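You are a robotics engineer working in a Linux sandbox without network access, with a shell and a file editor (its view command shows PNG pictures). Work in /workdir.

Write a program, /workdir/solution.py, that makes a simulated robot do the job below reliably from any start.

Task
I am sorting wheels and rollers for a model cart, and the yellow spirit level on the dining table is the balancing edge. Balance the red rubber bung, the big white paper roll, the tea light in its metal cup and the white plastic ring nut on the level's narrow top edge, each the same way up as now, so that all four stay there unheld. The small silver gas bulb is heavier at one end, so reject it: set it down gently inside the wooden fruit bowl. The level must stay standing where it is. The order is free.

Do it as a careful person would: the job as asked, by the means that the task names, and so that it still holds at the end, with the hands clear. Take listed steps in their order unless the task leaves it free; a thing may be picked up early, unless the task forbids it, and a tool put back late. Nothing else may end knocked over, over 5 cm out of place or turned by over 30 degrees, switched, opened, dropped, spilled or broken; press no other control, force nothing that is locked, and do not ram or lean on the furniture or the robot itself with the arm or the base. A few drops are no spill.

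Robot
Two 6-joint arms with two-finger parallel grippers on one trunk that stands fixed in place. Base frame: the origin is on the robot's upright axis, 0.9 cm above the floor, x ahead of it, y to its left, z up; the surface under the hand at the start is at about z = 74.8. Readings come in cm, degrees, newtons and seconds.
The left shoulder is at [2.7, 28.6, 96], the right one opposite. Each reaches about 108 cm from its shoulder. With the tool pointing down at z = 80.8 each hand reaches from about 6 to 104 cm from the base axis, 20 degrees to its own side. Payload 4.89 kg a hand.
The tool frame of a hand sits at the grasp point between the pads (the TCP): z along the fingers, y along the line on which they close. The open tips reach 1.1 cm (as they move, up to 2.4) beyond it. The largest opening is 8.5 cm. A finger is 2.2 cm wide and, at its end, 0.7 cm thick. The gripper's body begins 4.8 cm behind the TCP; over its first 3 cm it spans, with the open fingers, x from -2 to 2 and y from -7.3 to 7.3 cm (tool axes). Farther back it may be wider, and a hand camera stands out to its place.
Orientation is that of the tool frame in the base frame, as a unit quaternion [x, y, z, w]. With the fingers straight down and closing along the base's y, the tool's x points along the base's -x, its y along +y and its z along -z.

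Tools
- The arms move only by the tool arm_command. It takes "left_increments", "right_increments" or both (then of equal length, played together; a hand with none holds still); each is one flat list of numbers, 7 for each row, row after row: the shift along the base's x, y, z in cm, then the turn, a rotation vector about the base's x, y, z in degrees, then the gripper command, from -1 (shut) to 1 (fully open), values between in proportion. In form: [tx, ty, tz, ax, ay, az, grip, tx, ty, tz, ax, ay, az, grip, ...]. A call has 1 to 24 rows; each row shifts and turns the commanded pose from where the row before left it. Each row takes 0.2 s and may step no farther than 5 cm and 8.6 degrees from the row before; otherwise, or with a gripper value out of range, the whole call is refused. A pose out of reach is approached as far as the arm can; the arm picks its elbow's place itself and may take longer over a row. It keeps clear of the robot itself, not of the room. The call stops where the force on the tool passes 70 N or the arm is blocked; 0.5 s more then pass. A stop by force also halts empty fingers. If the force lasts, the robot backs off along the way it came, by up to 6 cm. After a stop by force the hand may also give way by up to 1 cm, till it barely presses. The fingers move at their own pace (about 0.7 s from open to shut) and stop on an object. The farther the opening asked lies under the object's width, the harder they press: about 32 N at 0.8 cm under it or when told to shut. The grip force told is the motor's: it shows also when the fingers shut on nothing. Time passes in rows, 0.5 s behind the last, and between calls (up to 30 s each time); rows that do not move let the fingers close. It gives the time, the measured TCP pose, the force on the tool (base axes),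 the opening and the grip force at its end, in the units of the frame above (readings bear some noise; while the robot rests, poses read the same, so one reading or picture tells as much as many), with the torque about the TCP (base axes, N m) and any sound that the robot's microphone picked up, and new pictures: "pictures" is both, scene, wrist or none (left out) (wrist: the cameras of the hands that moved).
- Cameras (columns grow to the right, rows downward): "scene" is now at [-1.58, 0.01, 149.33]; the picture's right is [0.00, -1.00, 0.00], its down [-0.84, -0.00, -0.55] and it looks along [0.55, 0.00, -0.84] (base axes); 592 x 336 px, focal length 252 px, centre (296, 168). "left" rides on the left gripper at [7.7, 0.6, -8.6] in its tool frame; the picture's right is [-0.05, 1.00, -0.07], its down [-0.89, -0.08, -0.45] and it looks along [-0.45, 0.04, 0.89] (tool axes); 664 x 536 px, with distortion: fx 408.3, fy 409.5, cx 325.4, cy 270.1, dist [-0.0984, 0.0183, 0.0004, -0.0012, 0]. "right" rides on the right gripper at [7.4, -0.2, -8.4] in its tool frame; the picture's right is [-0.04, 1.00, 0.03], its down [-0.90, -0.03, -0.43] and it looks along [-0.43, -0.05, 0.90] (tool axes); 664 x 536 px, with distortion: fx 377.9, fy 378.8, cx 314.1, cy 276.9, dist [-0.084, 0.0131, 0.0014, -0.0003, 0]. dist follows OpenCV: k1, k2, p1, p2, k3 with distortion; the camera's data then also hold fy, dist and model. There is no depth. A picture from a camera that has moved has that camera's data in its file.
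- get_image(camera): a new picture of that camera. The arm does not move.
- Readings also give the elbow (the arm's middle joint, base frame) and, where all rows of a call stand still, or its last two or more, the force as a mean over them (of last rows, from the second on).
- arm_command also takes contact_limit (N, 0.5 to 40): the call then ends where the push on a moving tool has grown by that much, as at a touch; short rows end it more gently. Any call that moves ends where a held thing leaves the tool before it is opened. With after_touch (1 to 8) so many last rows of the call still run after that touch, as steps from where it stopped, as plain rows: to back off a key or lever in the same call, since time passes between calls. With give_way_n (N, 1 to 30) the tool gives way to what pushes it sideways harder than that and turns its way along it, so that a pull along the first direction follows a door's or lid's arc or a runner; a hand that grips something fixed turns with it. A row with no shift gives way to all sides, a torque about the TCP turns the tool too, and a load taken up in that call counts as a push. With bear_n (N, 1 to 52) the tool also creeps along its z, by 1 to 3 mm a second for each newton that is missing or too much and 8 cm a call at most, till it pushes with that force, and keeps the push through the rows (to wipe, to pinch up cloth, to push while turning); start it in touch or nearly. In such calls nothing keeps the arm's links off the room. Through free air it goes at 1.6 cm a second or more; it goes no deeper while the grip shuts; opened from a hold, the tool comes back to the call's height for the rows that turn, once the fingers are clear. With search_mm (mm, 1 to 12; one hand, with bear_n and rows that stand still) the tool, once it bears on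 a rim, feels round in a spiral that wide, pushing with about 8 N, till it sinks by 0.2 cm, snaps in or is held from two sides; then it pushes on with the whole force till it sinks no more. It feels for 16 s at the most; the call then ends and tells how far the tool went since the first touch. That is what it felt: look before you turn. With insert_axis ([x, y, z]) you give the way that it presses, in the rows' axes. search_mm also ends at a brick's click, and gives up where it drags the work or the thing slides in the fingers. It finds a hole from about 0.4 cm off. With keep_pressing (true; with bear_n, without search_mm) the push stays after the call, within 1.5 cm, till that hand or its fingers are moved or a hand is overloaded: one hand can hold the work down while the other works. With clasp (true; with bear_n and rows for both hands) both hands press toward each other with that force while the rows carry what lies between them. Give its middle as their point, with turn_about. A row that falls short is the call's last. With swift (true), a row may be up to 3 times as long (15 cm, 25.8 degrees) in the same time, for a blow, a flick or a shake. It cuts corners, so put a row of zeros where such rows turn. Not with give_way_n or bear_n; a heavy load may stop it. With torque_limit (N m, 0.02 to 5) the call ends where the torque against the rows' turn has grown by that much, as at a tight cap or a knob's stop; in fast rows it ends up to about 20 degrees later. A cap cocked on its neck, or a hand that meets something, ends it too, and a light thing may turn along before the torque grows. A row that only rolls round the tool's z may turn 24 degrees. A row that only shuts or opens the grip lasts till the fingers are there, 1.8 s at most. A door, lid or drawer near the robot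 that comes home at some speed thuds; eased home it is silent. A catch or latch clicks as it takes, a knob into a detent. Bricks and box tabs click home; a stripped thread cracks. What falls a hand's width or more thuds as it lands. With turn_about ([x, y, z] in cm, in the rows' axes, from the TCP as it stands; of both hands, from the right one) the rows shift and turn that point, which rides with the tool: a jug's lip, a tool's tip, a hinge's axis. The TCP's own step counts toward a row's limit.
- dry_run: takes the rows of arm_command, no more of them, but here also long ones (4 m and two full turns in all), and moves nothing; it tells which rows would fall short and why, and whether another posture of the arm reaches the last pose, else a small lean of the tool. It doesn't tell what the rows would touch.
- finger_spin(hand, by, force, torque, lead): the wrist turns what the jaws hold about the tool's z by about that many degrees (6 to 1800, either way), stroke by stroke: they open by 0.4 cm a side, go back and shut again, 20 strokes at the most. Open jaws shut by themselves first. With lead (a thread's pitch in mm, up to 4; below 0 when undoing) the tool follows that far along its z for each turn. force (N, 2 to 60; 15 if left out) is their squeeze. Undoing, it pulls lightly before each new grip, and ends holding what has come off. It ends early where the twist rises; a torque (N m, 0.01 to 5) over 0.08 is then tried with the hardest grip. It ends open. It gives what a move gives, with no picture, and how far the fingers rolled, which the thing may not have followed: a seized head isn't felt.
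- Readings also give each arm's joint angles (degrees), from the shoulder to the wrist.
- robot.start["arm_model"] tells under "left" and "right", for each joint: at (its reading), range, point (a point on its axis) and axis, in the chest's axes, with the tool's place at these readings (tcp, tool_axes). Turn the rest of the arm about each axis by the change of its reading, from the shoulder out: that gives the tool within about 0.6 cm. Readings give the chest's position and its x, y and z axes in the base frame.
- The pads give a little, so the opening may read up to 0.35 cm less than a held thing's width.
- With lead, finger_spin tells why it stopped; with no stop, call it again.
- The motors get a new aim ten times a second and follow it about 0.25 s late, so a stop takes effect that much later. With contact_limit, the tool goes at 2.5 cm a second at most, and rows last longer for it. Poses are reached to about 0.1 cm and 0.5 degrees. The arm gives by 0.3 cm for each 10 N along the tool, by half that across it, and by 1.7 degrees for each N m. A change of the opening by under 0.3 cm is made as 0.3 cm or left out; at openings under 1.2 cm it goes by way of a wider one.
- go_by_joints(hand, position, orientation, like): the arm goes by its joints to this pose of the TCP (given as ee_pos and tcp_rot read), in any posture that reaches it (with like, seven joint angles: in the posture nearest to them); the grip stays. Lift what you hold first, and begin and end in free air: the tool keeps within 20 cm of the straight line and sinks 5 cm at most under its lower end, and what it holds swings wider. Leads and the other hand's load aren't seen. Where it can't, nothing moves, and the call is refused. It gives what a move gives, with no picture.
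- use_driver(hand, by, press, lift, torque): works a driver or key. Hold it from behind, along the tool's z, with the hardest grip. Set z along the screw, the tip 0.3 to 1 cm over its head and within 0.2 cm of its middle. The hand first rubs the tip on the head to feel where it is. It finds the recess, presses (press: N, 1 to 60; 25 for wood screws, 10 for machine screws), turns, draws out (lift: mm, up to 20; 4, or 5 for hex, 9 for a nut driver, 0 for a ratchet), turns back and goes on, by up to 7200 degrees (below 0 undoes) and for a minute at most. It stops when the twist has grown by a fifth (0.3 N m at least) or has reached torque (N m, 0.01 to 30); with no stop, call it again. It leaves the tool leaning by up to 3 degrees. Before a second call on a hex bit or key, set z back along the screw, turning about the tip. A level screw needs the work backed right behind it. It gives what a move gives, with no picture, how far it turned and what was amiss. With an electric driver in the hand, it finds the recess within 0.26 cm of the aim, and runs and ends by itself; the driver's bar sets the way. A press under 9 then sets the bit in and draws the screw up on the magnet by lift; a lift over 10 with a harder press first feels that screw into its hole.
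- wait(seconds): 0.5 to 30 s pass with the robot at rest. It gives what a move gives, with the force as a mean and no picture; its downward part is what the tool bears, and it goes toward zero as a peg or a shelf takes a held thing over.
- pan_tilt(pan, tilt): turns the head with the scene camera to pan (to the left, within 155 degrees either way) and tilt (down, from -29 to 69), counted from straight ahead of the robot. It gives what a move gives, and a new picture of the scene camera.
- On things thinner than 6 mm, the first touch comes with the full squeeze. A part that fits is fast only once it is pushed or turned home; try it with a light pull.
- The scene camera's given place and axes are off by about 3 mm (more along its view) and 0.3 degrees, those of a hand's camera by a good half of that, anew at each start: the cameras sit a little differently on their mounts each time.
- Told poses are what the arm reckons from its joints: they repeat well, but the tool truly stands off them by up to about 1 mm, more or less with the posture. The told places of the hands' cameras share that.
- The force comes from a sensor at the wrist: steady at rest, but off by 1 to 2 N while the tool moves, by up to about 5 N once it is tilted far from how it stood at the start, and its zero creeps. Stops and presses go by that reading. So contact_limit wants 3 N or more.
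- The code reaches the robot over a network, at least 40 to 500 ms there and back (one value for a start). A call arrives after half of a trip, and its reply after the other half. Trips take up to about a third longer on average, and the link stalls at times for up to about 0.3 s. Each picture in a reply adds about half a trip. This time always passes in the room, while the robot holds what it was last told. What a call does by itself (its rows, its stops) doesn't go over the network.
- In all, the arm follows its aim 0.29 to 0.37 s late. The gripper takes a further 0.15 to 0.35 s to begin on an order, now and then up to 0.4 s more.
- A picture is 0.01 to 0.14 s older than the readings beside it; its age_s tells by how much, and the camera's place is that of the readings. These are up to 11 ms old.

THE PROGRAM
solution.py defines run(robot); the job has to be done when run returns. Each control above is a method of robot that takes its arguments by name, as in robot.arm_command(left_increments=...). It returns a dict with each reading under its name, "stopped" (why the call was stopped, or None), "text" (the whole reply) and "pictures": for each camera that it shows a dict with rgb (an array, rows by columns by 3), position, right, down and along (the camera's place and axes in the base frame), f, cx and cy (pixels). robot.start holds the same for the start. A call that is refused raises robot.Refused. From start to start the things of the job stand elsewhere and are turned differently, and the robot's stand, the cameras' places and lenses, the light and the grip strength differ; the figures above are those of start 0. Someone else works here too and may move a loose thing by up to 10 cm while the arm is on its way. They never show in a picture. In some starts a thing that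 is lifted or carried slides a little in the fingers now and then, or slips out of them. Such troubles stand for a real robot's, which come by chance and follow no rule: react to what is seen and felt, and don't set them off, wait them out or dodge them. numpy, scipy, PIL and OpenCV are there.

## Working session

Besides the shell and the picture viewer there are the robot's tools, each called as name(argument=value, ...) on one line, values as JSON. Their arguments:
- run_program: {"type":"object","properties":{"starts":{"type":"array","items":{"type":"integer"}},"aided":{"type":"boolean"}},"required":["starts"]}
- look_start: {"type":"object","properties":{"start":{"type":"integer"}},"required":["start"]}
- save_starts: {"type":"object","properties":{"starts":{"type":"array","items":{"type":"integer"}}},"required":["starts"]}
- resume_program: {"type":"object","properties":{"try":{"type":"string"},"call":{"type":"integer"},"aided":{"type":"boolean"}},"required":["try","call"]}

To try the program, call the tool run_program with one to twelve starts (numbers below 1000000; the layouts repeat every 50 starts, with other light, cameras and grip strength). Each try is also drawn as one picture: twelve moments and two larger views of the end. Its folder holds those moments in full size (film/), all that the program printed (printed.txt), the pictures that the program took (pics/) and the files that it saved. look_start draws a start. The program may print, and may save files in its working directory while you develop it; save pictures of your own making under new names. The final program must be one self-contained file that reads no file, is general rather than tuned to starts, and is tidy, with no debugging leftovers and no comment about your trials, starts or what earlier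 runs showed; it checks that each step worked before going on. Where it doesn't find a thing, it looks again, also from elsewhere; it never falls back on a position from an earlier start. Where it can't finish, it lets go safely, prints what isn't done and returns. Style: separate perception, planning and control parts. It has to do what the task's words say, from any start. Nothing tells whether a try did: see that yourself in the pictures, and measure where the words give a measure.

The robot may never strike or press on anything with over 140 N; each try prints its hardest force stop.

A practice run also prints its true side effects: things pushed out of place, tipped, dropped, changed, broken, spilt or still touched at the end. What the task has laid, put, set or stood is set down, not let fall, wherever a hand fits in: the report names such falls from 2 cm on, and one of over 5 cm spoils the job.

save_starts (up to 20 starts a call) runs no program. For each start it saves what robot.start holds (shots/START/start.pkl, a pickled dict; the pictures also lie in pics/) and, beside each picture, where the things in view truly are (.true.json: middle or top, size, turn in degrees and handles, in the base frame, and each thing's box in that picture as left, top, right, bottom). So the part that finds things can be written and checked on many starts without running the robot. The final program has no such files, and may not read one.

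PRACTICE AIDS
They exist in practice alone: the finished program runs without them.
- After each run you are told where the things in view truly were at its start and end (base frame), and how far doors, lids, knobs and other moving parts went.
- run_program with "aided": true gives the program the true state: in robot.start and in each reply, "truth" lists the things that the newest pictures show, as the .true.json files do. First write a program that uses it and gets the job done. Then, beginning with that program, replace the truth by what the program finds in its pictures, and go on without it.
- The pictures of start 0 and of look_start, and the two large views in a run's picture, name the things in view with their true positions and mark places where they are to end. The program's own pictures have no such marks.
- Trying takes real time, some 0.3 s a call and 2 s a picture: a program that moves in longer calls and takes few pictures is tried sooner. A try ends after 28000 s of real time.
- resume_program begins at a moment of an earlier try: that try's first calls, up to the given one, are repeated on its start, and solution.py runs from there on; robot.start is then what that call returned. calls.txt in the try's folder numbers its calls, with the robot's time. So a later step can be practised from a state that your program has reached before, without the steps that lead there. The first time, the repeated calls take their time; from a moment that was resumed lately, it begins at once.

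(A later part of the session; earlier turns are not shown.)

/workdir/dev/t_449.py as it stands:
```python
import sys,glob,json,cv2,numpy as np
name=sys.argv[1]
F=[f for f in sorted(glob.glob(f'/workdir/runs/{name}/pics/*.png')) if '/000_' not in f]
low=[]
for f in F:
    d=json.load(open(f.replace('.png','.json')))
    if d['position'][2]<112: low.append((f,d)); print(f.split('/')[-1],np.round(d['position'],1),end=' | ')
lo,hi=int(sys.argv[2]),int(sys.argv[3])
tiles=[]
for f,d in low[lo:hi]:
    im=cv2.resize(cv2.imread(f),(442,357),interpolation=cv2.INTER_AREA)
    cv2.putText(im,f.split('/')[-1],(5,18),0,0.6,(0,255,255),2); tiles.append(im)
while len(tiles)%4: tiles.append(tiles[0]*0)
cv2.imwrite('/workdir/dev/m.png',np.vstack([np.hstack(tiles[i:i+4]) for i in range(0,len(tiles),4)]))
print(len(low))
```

View /workdir/dev/m.png

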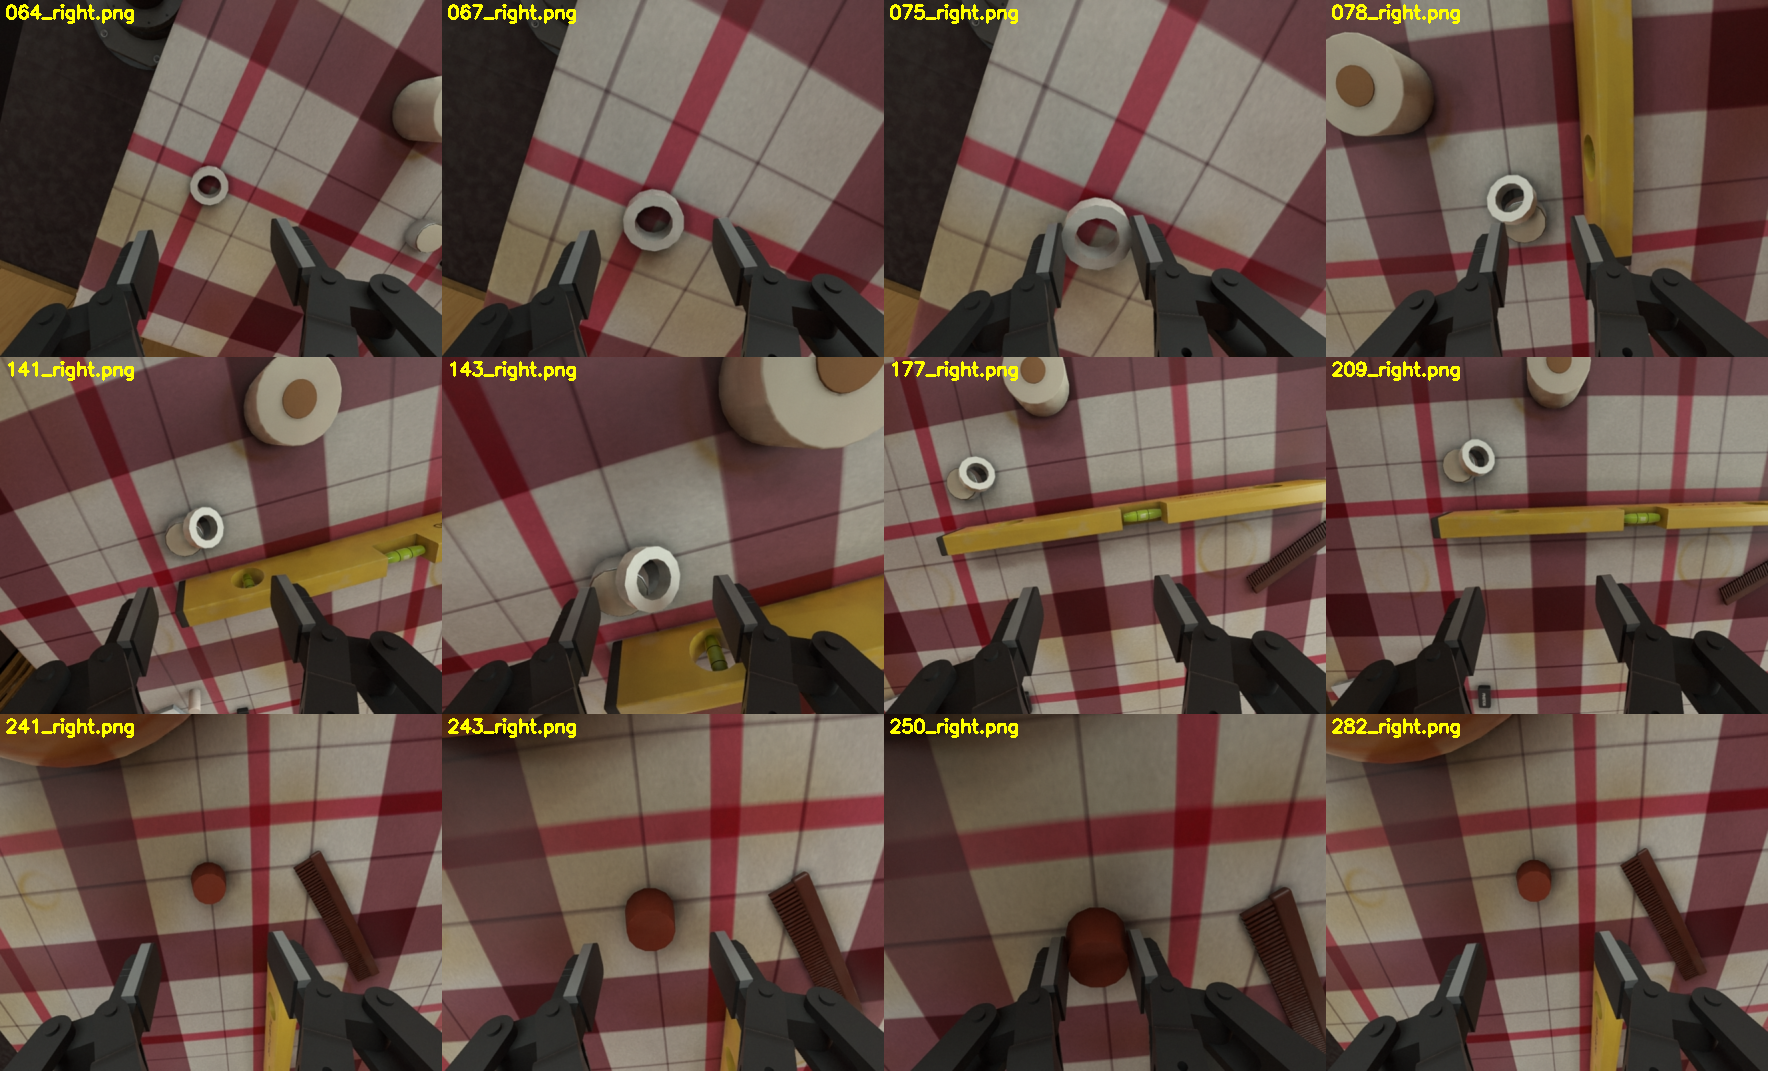

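```bash
cd /workdir/dev; python3 t_449.py 027_start449 26 39 | tail -c 10
```

```text
5.2] | 39
```

View /workdir/dev/m.png

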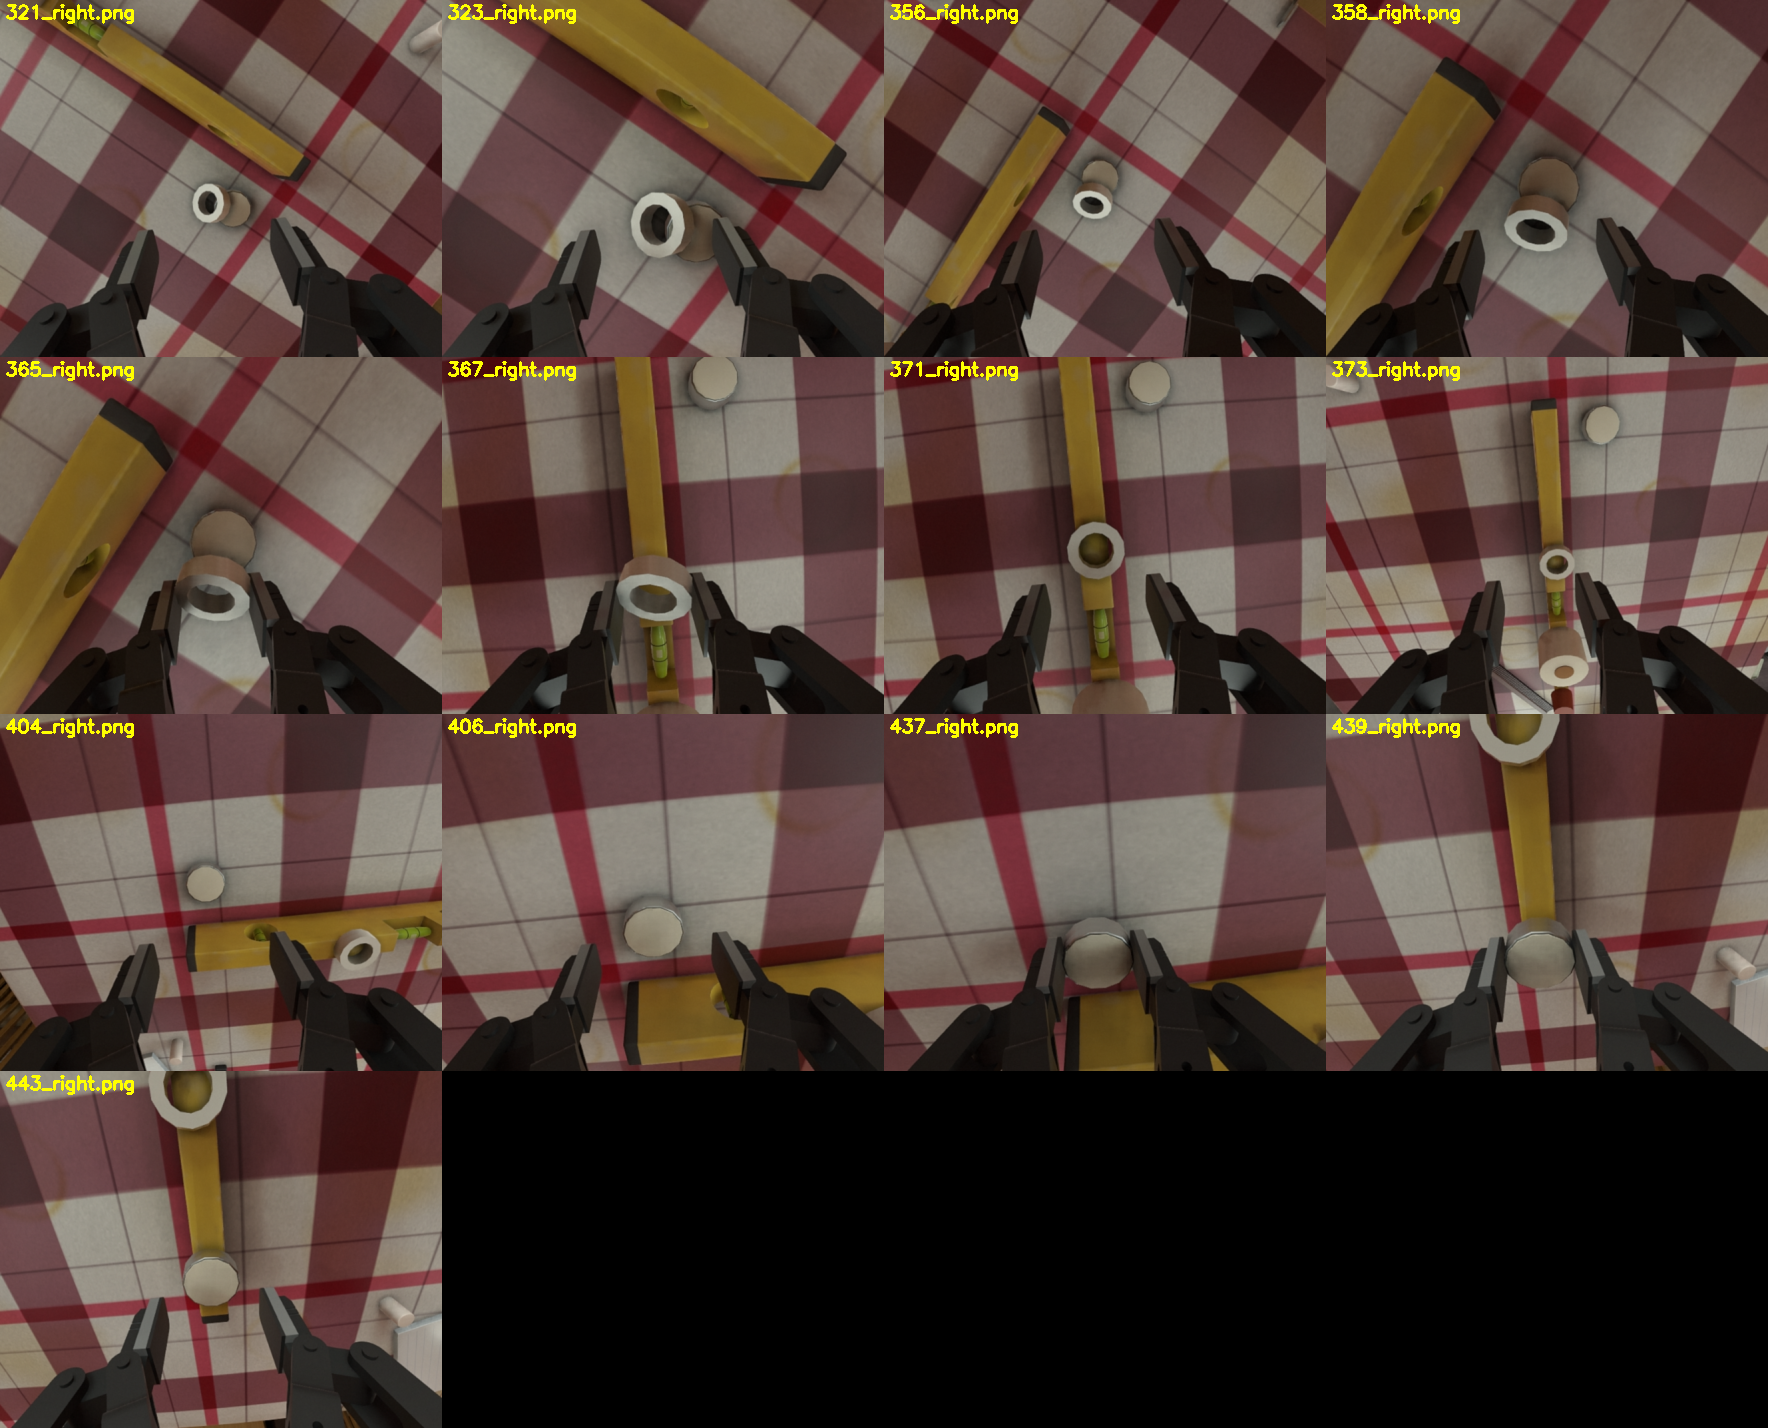

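```bash
cd /workdir/dev; cat ../runs/027_start415/printed.txt; python3 t_449.py 027_start415 5 17 | tail -c 10
```

```text
Looking again: ring nut: stopped in row 19 (right hand): the held thing left the tool
Done: the four wheels stand on the level and the bulb lies in the bowl.
The ring nut fell on the way and may have turned over unseen.
8.5] | 29
```

View /workdir/dev/m.png

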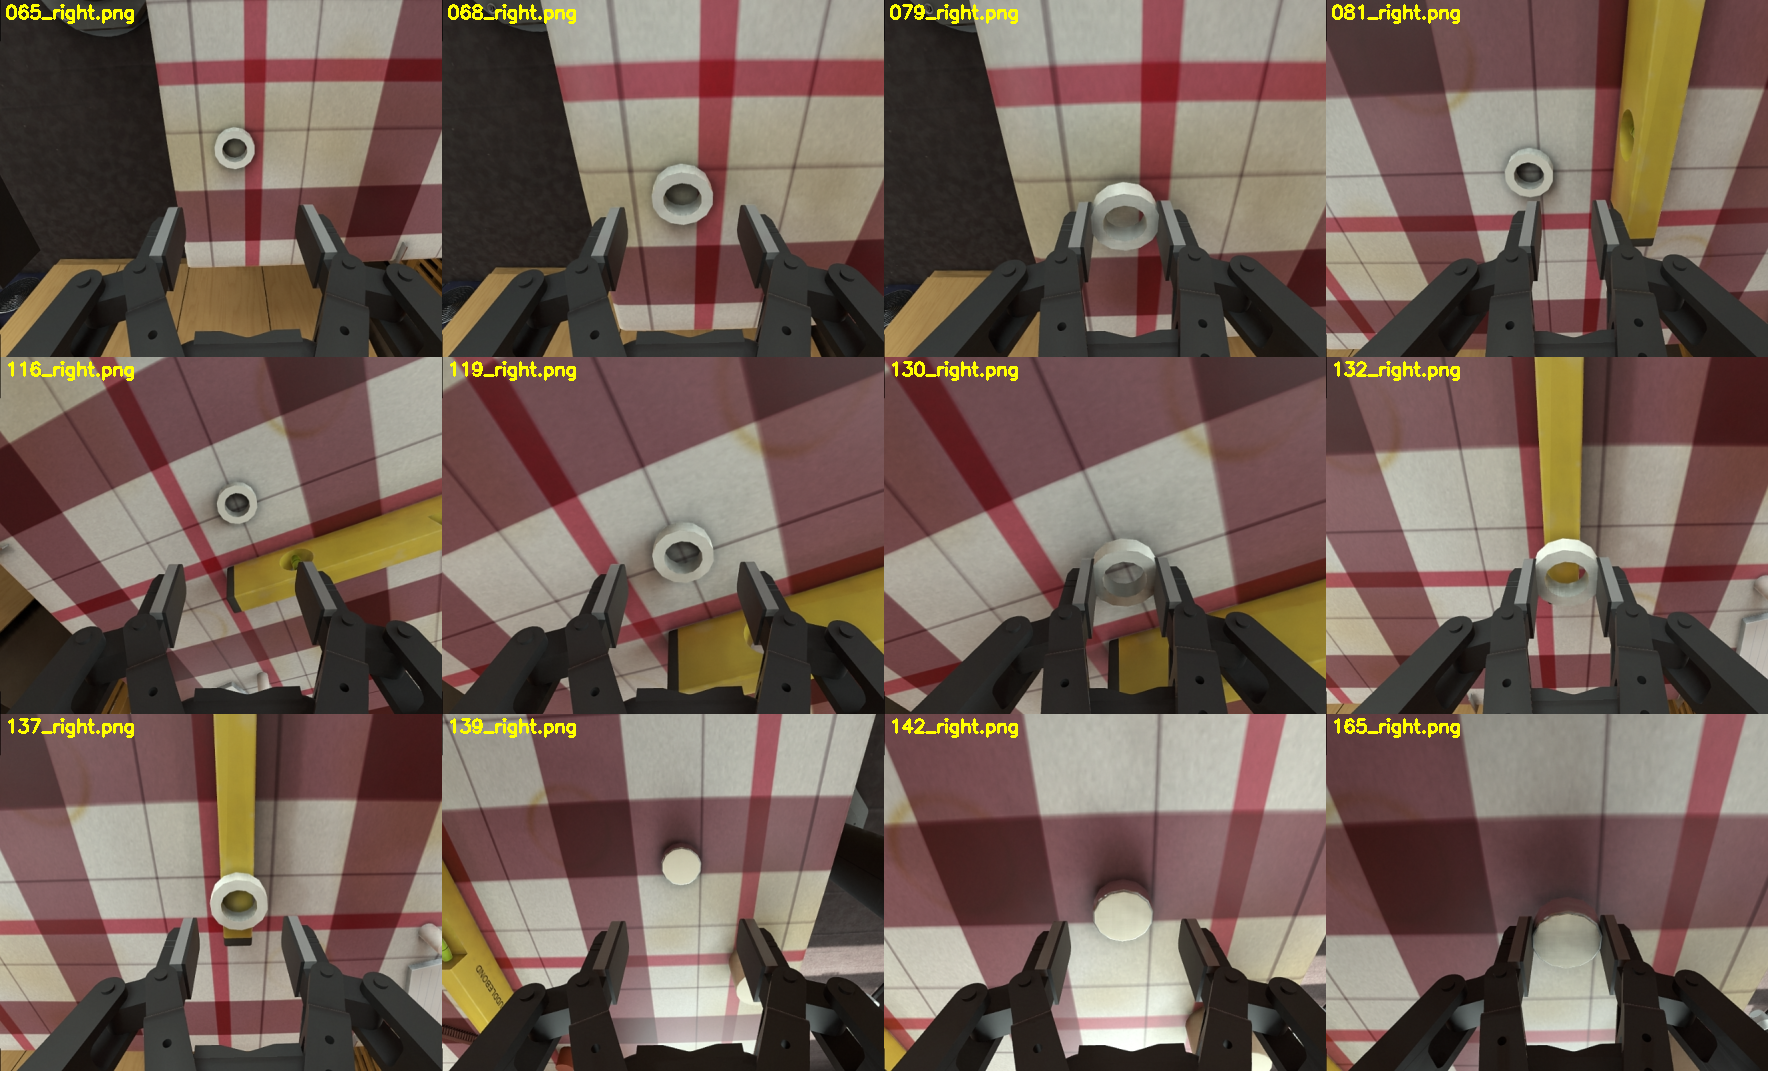

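```bash
cd /workdir/dev; cat > t_ends.py <<'E'
import sys,glob,cv2,numpy as np
tiles=[]
for r in sorted(glob.glob(f'/workdir/runs/{sys.argv[1]}_*')):
    f=sorted(glob.glob(r+'/film/*.png'))[-1]
    im=cv2.imread(f); h,w=im.shape[:2]
    im=im[int(h*.25):int(h*.85),int(w*.08):int(w*.88)]
    im=cv2.resize(im,(640,272),interpolation=cv2.INTER_CUBIC)
    cv2.putText(im,r.split('_')[-1],(5,18),0,0.6,(0,255,255),2); tiles.append(im)
while len(tiles)%3: tiles.append(tiles[0]*0)
cv2.imwrite('/workdir/dev/ends.png',np.vstack([np.hstack(tiles[i:i+3]) for i in range(0,len(tiles),3)]))
E
python3 t_ends.py 027
```

```text
(no output)
```

View /workdir/dev/ends.png

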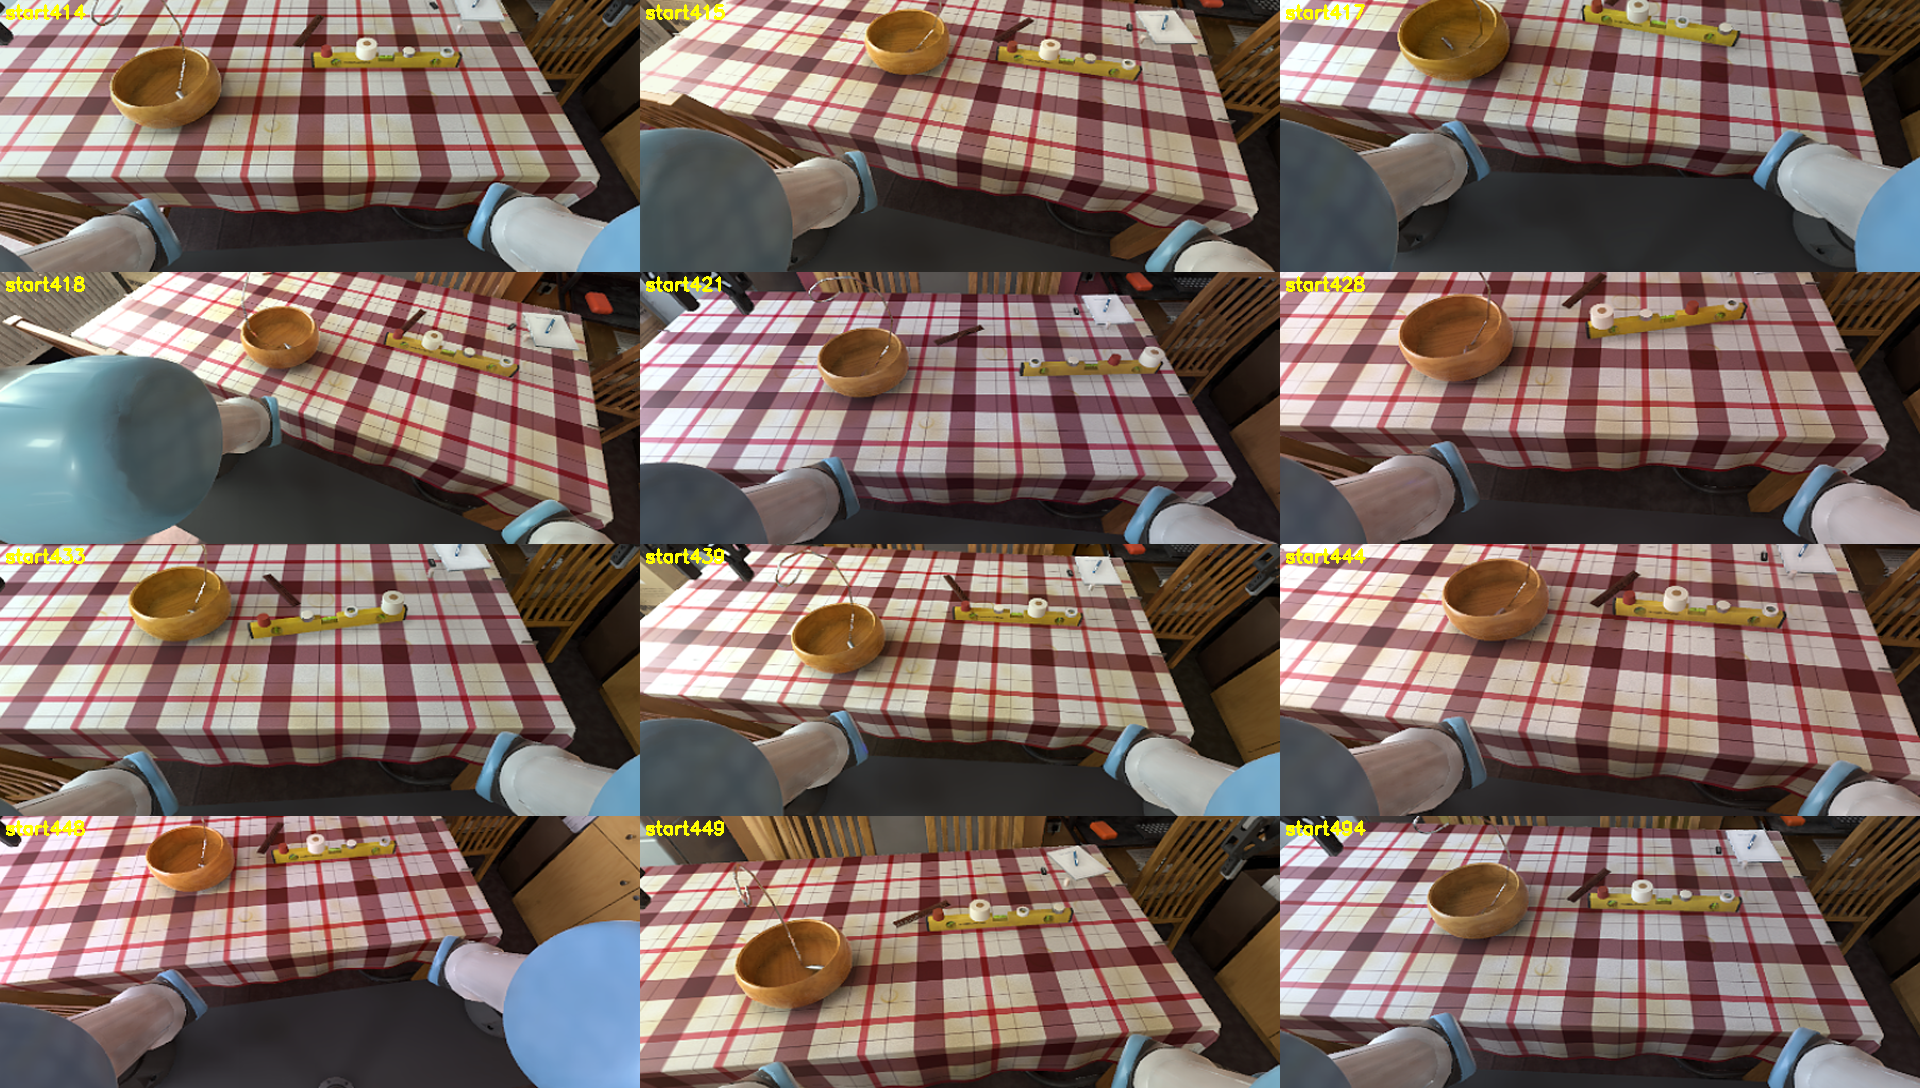

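run_program(starts=[500,502,504,506,508,510,512,519,523,527,531,536])

```text
start 500: the program ran to its end; ended at 388 s after 167 calls; force stops 0; side effects: none; picture: runs/028_start500/film.png
truly, at the start (base frame, cm): rubber bung middle [47.0, 12.3, 76.2], turned 60.0 degrees; spirit level middle [75.6, -17.9, 77.4], turned -95.0 degrees; new tag roll middle [58.2, -7.9, 77.0], turned -50.0 degrees; tea light middle [70.8, -4.8, 75.5], turned 79.0 degrees; tap back nut middle [55.7, -59.4, 75.4], turned 172.0 degrees; gas bulb middle [67.7, 9.3, 75.7], turned -175.0 degrees; fruit bowl top [77.8, 35.5, 76.0], turned -78.0 degrees; fruit bowl middle [77.8, 35.5, 93.1], turned -78.0 degrees
truly, at the end (base frame, cm): rubber bung middle [76.2, -12.0, 81.4], turned 56.0 degrees; spirit level middle [75.6, -17.9, 77.4], turned -95.0 degrees; new tag roll middle [75.0, -24.1, 82.2], turned -54.0 degrees; tea light middle [77.0, 0.3, 80.7], turned 164.0 degrees; tap back nut middle [74.2, -36.1, 80.6], turned 168.0 degrees; gas bulb middle [74.1, 35.6, 76.9], turned 70.0 degrees; fruit bowl top [77.8, 35.5, 76.0], turned -78.0 degrees
Done: the four wheels stand on the level and the bulb lies in the bowl.

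start 502: the program ran to its end; ended at 502 s after 200 calls; force stops 0; side effects: none; picture: runs/028_start502/film.png
truly, at the start (base frame, cm): rubber bung middle [36.5, -0.2, 76.9], turned -177.0 degrees; spirit level middle [67.0, -14.9, 78.1], turned -97.0 degrees; new tag roll middle [56.1, -34.4, 77.8], turned 133.0 degrees; tea light middle [41.5, -16.2, 76.3], turned 33.0 degrees; tap back nut middle [64.8, -43.2, 76.1], turned -11.0 degrees; gas bulb middle [39.7, 23.6, 76.4], turned -178.0 degrees; fruit bowl top [71.6, 33.5, 76.7], turned -59.0 degrees; fruit bowl middle [71.6, 33.5, 93.9], turned -59.0 degrees; comb middle [84.1, 9.9, 75.8], turned -59.0 degrees; lip balm middle [88.1, -38.4, 77.0], turned -48.0 degrees
truly, at the end (base frame, cm): rubber bung middle [67.6, -8.9, 82.1], turned -178.0 degrees; spirit level middle [67.0, -14.9, 78.1], turned -97.0 degrees; new tag roll middle [69.1, 2.9, 83.0], turned 169.0 degrees; tea light middle [66.2, -21.5, 81.5], turned 37.0 degrees; tap back nut middle [64.8, -33.1, 81.3], turned -8.0 degrees; gas bulb middle [67.3, 33.3, 77.6], turned 70.0 degrees; fruit bowl top [71.6, 33.5, 76.7], turned -59.0 degrees
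Looking again: paper roll: stopped in row 10 (right hand): the held thing left the tool
Done: the four wheels stand on the level and the bulb lies in the bowl.

start 504: the program ran to its end; ended at 404 s after 169 calls; force stops 0; side effects: none; picture: runs/028_start504/film.png
truly, at the start (base frame, cm): rubber bung middle [50.5, 19.7, 77.7], turned -43.0 degrees; spirit level middle [72.0, -12.6, 78.9], turned -95.0 degrees; new tag roll middle [61.4, -15.0, 78.5], turned 56.0 degrees; tea light middle [42.6, -16.2, 77.0], turned -2.0 degrees; tap back nut middle [46.8, -30.6, 76.9], turned -162.0 degrees; gas bulb middle [44.4, 28.7, 77.2], turned 158.0 degrees; fruit bowl top [73.9, 35.5, 77.5], turned -49.0 degrees; fruit bowl middle [73.9, 35.5, 94.6], turned -49.0 degrees
truly, at the end (base frame, cm): rubber bung middle [73.7, 5.3, 82.9], turned -38.0 degrees; spirit level middle [72.0, -12.6, 78.9], turned -95.0 degrees; new tag roll middle [72.8, -6.1, 83.7], turned 31.0 degrees; tea light middle [71.5, -18.6, 82.2], turned 4.0 degrees; tap back nut middle [70.2, -30.5, 82.1], turned -155.0 degrees; gas bulb middle [72.2, 31.8, 78.3], turned 150.0 degrees; fruit bowl top [73.9, 35.5, 77.5], turned -49.0 degrees
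Done: the four wheels stand on the level and the bulb lies in the bowl.

start 506: the program ran to its end; ended at 356 s after 153 calls; force stops 0; side effects: none; picture: runs/028_start506/film.png
truly, at the start (base frame, cm): rubber bung middle [61.8, 13.9, 76.3], turned -16.0 degrees; spirit level middle [69.8, -29.6, 77.5], turned -99.0 degrees; new tag roll middle [48.5, -5.7, 77.2], turned 37.0 degrees; tea light middle [40.2, -32.1, 75.7], turned -30.0 degrees; tap back nut middle [48.5, -25.3, 75.5], turned -123.0 degrees; gas bulb middle [66.6, 6.1, 75.8], turned -48.0 degrees; fruit bowl top [77.2, 36.2, 76.1], turned -46.0 degrees; fruit bowl middle [77.2, 36.2, 93.3], turned -46.0 degrees; comb middle [87.9, -0.1, 75.2], turned 23.0 degrees
truly, at the end (base frame, cm): rubber bung middle [72.9, -11.6, 81.5], turned -15.0 degrees; spirit level middle [69.8, -29.6, 77.5], turned -99.0 degrees; new tag roll middle [67.0, -47.3, 82.4], turned 38.0 degrees; tea light middle [68.8, -35.8, 80.9], turned -29.0 degrees; tap back nut middle [70.8, -23.4, 80.7], turned -122.0 degrees; gas bulb middle [74.2, 34.1, 77.0], turned -70.0 degrees; fruit bowl top [77.2, 36.2, 76.1], turned -46.0 degrees
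Done: the four wheels stand on the level and the bulb lies in the bowl.

start 508: the program ran to its end; ended at 372 s after 155 calls; force stops 0; side effects: none; picture: runs/028_start508/film.png
truly, at the start (base frame, cm): rubber bung middle [67.8, -12.2, 76.7], turned -86.0 degrees; spirit level middle [77.1, -10.1, 77.9], turned -86.0 degrees; new tag roll middle [47.0, -4.1, 77.6], turned -71.0 degrees; tea light middle [72.4, -37.5, 76.1], turned -86.0 degrees; tap back nut middle [66.9, -32.5, 75.9], turned -137.0 degrees; gas bulb middle [56.1, -0.6, 76.2], turned -23.0 degrees; fruit bowl top [55.4, 40.7, 76.5], turned 139.0 degrees; fruit bowl middle [55.4, 40.7, 93.7], turned 139.0 degrees; comb middle [89.3, 17.7, 75.6], turned -21.0 degrees
truly, at the end (base frame, cm): rubber bung middle [76.6, -3.8, 81.9], turned -121.0 degrees; spirit level middle [77.1, -10.1, 77.9], turned -86.0 degrees; new tag roll middle [75.8, 7.8, 82.8], turned -66.0 degrees; tea light middle [77.6, -16.2, 81.3], turned -81.0 degrees; tap back nut middle [78.4, -28.1, 81.1], turned -145.0 degrees; gas bulb middle [53.5, 37.5, 77.4], turned -10.0 degrees; fruit bowl top [55.4, 40.7, 76.5], turned 139.0 degrees
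Done: the four wheels stand on the level and the bulb lies in the bowl.

start 510: the program ran to its end; ended at 475 s after 197 calls; force stops 0; side effects: none; picture: runs/028_start510/film.png
truly, at the start (base frame, cm): rubber bung middle [46.1, -6.4, 76.2], turned -51.0 degrees; spirit level middle [69.3, -14.4, 77.4], turned -92.0 degrees; new tag roll middle [38.1, 5.1, 77.1], turned 38.0 degrees; tea light middle [36.1, -17.1, 75.6], turned 128.0 degrees; tap back nut middle [71.3, -42.2, 75.4], turned -88.0 degrees; gas bulb middle [50.0, 4.8, 75.7], turned -110.0 degrees; fruit bowl top [55.6, 40.4, 76.0], turned 13.0 degrees; fruit bowl middle [55.6, 40.4, 93.2], turned 13.0 degrees; lip balm middle [95.1, -31.2, 76.3], turned -47.0 degrees
truly, at the end (base frame, cm): rubber bung middle [69.6, -7.6, 81.4], turned -52.0 degrees; spirit level middle [69.3, -14.4, 77.4], turned -92.0 degrees; new tag roll middle [69.9, 3.6, 82.3], turned 35.0 degrees; tea light middle [69.0, -20.7, 80.8], turned 126.0 degrees; tap back nut middle [68.7, -32.3, 80.6], turned -92.0 degrees; gas bulb middle [53.5, 43.7, 76.9], turned 50.0 degrees; fruit bowl top [55.6, 40.4, 76.0], turned 13.0 degrees
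Looking again: ring nut: stopped in row 4 (right hand): the held thing left the tool
Done: the four wheels stand on the level and the bulb lies in the bowl.

start 512: the program ran to its end; ended at 646 s after 228 calls; force stops 0; side effects: none; picture: runs/028_start512/film.png
truly, at the start (base frame, cm): rubber bung middle [70.8, 0.3, 77.7], turned -151.0 degrees; spirit level middle [77.6, -1.3, 78.9], turned -85.0 degrees; new tag roll middle [53.5, -12.7, 78.6], turned 150.0 degrees; tea light middle [57.2, 8.5, 77.1], turned 162.0 degrees; tap back nut middle [44.8, -22.7, 76.9], turned 126.0 degrees; gas bulb middle [43.9, 44.1, 77.2], turned 14.0 degrees; fruit bowl top [72.5, 51.0, 77.5], turned -54.0 degrees; fruit bowl middle [72.5, 51.0, 94.6], turned -54.0 degrees; comb middle [93.6, 19.1, 76.6], turned -52.0 degrees
truly, at the end (base frame, cm): rubber bung middle [78.2, -7.9, 82.9], turned -67.0 degrees; spirit level middle [77.6, -1.3, 78.9], turned -85.0 degrees; new tag roll middle [76.3, 16.7, 83.8], turned -121.0 degrees; tea light middle [77.2, 4.9, 82.3], turned 167.0 degrees; tap back nut middle [79.2, -19.4, 82.1], turned 138.0 degrees; gas bulb middle [69.2, 49.1, 78.4], turned 90.0 degrees; fruit bowl top [72.5, 51.0, 77.5], turned -54.0 degrees
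Looking again: gas bulb: it doesn't rest where and as it did
Looking again: paper roll: stopped in row 20 (left hand): the held thing left the tool
Done: the four wheels stand on the level and the bulb lies in the bowl.
The paper roll fell on the way and may have turned over unseen.

start 519: the program ran to its end; ended at 512 s after 199 calls; force stops 0; side effects: none; picture: runs/028_start519/film.png
truly, at the start (base frame, cm): rubber bung middle [81.4, 22.1, 77.9], turned 162.0 degrees; spirit level middle [71.7, -8.2, 79.1], turned -85.0 degrees; new tag roll middle [53.9, -22.4, 78.7], turned 70.0 degrees; tea light middle [76.8, -1.7, 77.2], turned 102.0 degrees; tap back nut middle [42.4, -21.3, 77.1], turned 172.0 degrees; gas bulb middle [49.2, 15.1, 77.4], turned -36.0 degrees; fruit bowl top [62.7, 44.7, 77.7], turned 87.0 degrees; fruit bowl middle [62.7, 44.7, 94.8], turned 87.0 degrees; comb middle [89.4, 6.0, 76.8], turned -19.0 degrees; lip balm middle [99.6, -35.4, 78.0], turned -64.0 degrees
truly, at the end (base frame, cm): rubber bung middle [72.2, -14.2, 83.1], turned -163.0 degrees; spirit level middle [71.7, -8.2, 79.1], turned -85.0 degrees; new tag roll middle [73.0, -26.1, 83.9], turned 65.0 degrees; tea light middle [70.0, 9.9, 82.4], turned 17.0 degrees; tap back nut middle [71.0, -1.9, 82.3], turned 175.0 degrees; gas bulb middle [58.9, 44.9, 78.5], turned -50.0 degrees; fruit bowl top [62.7, 44.7, 77.7], turned 87.0 degrees
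Looking again: ring nut: stopped in row 2 (left hand): the held thing left the tool
Done: the four wheels stand on the level and the bulb lies in the bowl.

start 523: the program ran to its end; ended at 386 s after 182 calls; force stops 0; side effects: none; picture: runs/028_start523/film.png
truly, at the start (base frame, cm): rubber bung middle [58.4, 15.5, 78.0], turned -73.0 degrees; spirit level middle [72.7, -7.8, 79.2], turned -86.0 degrees; new tag roll middle [43.8, -5.7, 78.8], turned 15.0 degrees; tea light middle [49.1, 2.6, 77.3], turned -46.0 degrees; tap back nut middle [54.2, -44.7, 77.2], turned 85.0 degrees; gas bulb middle [51.5, 14.9, 77.5], turned 120.0 degrees; fruit bowl top [68.7, 44.9, 77.8], turned -58.0 degrees; fruit bowl middle [68.7, 44.9, 94.9], turned -58.0 degrees; comb middle [87.2, 22.6, 76.9], turned 42.0 degrees
truly, at the end (base frame, cm): rubber bung middle [71.4, 10.1, 83.2], turned -69.0 degrees; spirit level middle [72.7, -7.8, 79.2], turned -86.0 degrees; new tag roll middle [73.2, -14.3, 84.0], turned 14.0 degrees; tea light middle [72.3, -1.5, 82.5], turned -41.0 degrees; tap back nut middle [74.1, -25.9, 82.4], turned 94.0 degrees; gas bulb middle [65.4, 42.7, 78.6], turned -90.0 degrees; fruit bowl top [68.7, 44.9, 77.8], turned -58.0 degrees
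Done: the four wheels stand on the level and the bulb lies in the bowl.

start 527: the program ran to its end; ended at 486 s after 187 calls; force stops 0; side effects: none; picture: runs/028_start527/film.png
truly, at the start (base frame, cm): rubber bung middle [61.6, 11.2, 76.6], turned -138.0 degrees; spirit level middle [71.5, -3.5, 77.8], turned -77.0 degrees; new tag roll middle [39.7, 12.1, 77.5], turned 156.0 degrees; tea light middle [71.7, -36.3, 76.0], turned 7.0 degrees; tap back nut middle [54.8, -4.4, 75.8], turned 144.0 degrees; gas bulb middle [52.5, 19.6, 76.1], turned 32.0 degrees; fruit bowl top [52.7, 41.2, 76.4], turned -161.0 degrees; fruit bowl middle [52.7, 41.2, 93.6], turned -161.0 degrees; comb middle [85.0, 18.8, 75.5], turned 34.0 degrees; lip balm middle [98.1, -27.5, 76.7], turned -57.0 degrees
truly, at the end (base frame, cm): rubber bung middle [67.4, 14.4, 81.8], turned 136.0 degrees; spirit level middle [71.5, -3.5, 77.8], turned -77.0 degrees; new tag roll middle [73.0, -9.9, 82.7], turned 159.0 degrees; tea light middle [75.8, -21.3, 81.2], turned 10.0 degrees; tap back nut middle [70.1, 2.6, 81.0], turned 148.0 degrees; gas bulb middle [55.0, 38.2, 77.3], turned 10.0 degrees; fruit bowl top [52.7, 41.2, 76.4], turned -161.0 degrees
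Looking again: tea light: it doesn't rest where and as it did
Done: the four wheels stand on the level and the bulb lies in the bowl.

start 531: the program ran to its end; ended at 368 s after 154 calls; force stops 0; side effects: none; picture: runs/028_start531/film.png
truly, at the start (base frame, cm): rubber bung middle [39.7, 13.9, 76.9], turned -52.0 degrees; spirit level middle [65.2, -2.1, 78.1], turned 82.0 degrees; new tag roll middle [41.9, -22.6, 77.8], turned 47.0 degrees; tea light middle [56.0, -30.1, 76.3], turned -103.0 degrees; tap back nut middle [60.8, -37.6, 76.1], turned -52.0 degrees; gas bulb middle [37.2, 7.4, 76.4], turned -86.0 degrees; fruit bowl top [53.5, 44.6, 76.7], turned 54.0 degrees; lip balm middle [88.9, -36.1, 77.0], turned -99.0 degrees; fruit bowl middle [53.5, 44.6, 93.8], turned 54.0 degrees; memory stick middle [97.9, -32.8, 76.0], turned -14.0 degrees
truly, at the end (base frame, cm): rubber bung middle [67.8, 16.1, 82.1], turned -50.0 degrees; spirit level middle [65.2, -2.1, 78.1], turned 82.0 degrees; new tag roll middle [66.1, 4.1, 83.0], turned 50.0 degrees; tea light middle [64.4, -8.5, 81.5], turned -102.0 degrees; tap back nut middle [62.7, -19.9, 81.3], turned -50.0 degrees; gas bulb middle [50.2, 42.5, 77.6], turned 170.0 degrees; fruit bowl top [53.5, 44.6, 76.7], turned 54.0 degrees
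Done: the four wheels stand on the level and the bulb lies in the bowl.

start 536: the program ran to its end; ended at 373 s after 172 calls; force stops 0; side effects: none; picture: runs/028_start536/film.png
truly, at the start (base frame, cm): rubber bung middle [62.0, 2.1, 76.6], turned 121.0 degrees; spirit level middle [66.6, -26.9, 77.8], turned 91.0 degrees; new tag roll middle [41.0, -10.3, 77.4], turned -20.0 degrees; tea light middle [39.4, -34.9, 75.9], turned -20.0 degrees; tap back nut middle [52.0, -16.7, 75.8], turned -114.0 degrees; gas bulb middle [47.6, 9.4, 76.1], turned 163.0 degrees; fruit bowl top [50.3, 41.1, 76.4], turned 62.0 degrees; comb middle [86.2, 12.9, 75.5], turned 14.0 degrees; lip balm middle [89.3, -29.7, 76.7], turned -69.0 degrees; fruit bowl middle [50.3, 41.1, 93.5], turned 62.0 degrees
truly, at the end (base frame, cm): rubber bung middle [66.2, -8.7, 81.8], turned 122.0 degrees; spirit level middle [66.6, -26.9, 77.8], turned 91.0 degrees; new tag roll middle [67.1, -44.8, 82.6], turned -19.0 degrees; tea light middle [66.7, -33.3, 81.1], turned -19.0 degrees; tap back nut middle [66.6, -20.5, 81.0], turned -112.0 degrees; gas bulb middle [52.6, 37.7, 77.2], turned -171.0 degrees; fruit bowl top [50.3, 41.1, 76.4], turned 62.0 degrees
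Done: the four wheels stand on the level and the bulb lies in the bowl.
```

```bash
cd /workdir/dev; python3 t_449.py 028_start512 20 32; python3 t_ends.py 028; cmp ../solution.py ../runs/028_start512/solution.py && echo same
```

```text
037_left.png [43.6 48.5 99.4] | 040_left.png [43.  48.3 91.1] | 076_left.png [49.8 55.9 99.3] | 078_left.png [49.7 55.4 91.2] | 087_left.png [49.6 55.5 89.5] | 091_left.png [ 73.5  48.5 101.1] | 097_left.png [ 73.3  48.7 101.1] | 102_right.png [ 44.8 -30.3  98.1] | 105_right.png [ 44.9 -30.3  89.2] | 115_right.png [ 44.9 -30.3  88.2] | 117_right.png [ 79.8 -27.   93.7] | 122_right.png [ 79.8 -27.   95.3] | 126_left.png [56.9  0.9 97.9] | 128_left.png [56.9  1.1 89.4] | 152_left.png [56.9  1.  88.1] | 154_left.png [77.2 -2.6 93.9] | 158_left.png [77.3 -2.6 95.3] | 162_right.png [63.3 -1.  98.1] | 164_right.png [63.2 -1.  90.8] | 174_right.png [63.3 -1.1 88.3] | 177_right.png [ 78.8 -15.3  95.3] | 181_right.png [ 78.8 -15.4  97.1] | 185_left.png [ 53.  -20.2  98.2] | 187_left.png [ 53.1 -20.2  92.6] | 195_left.png [ 53.  -20.3  88.4] | 197_left.png [74.2  6.7 97.6] | 227_left.png [63.4 12.  96.8] | 229_left.png [63.3 11.9 91.3] | 236_left.png [63.3 11.9 86.9] | 239_left.png [76.5  7.2 94.9] | 243_left.png [76.6  7.1 98.6] | 31
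same
```

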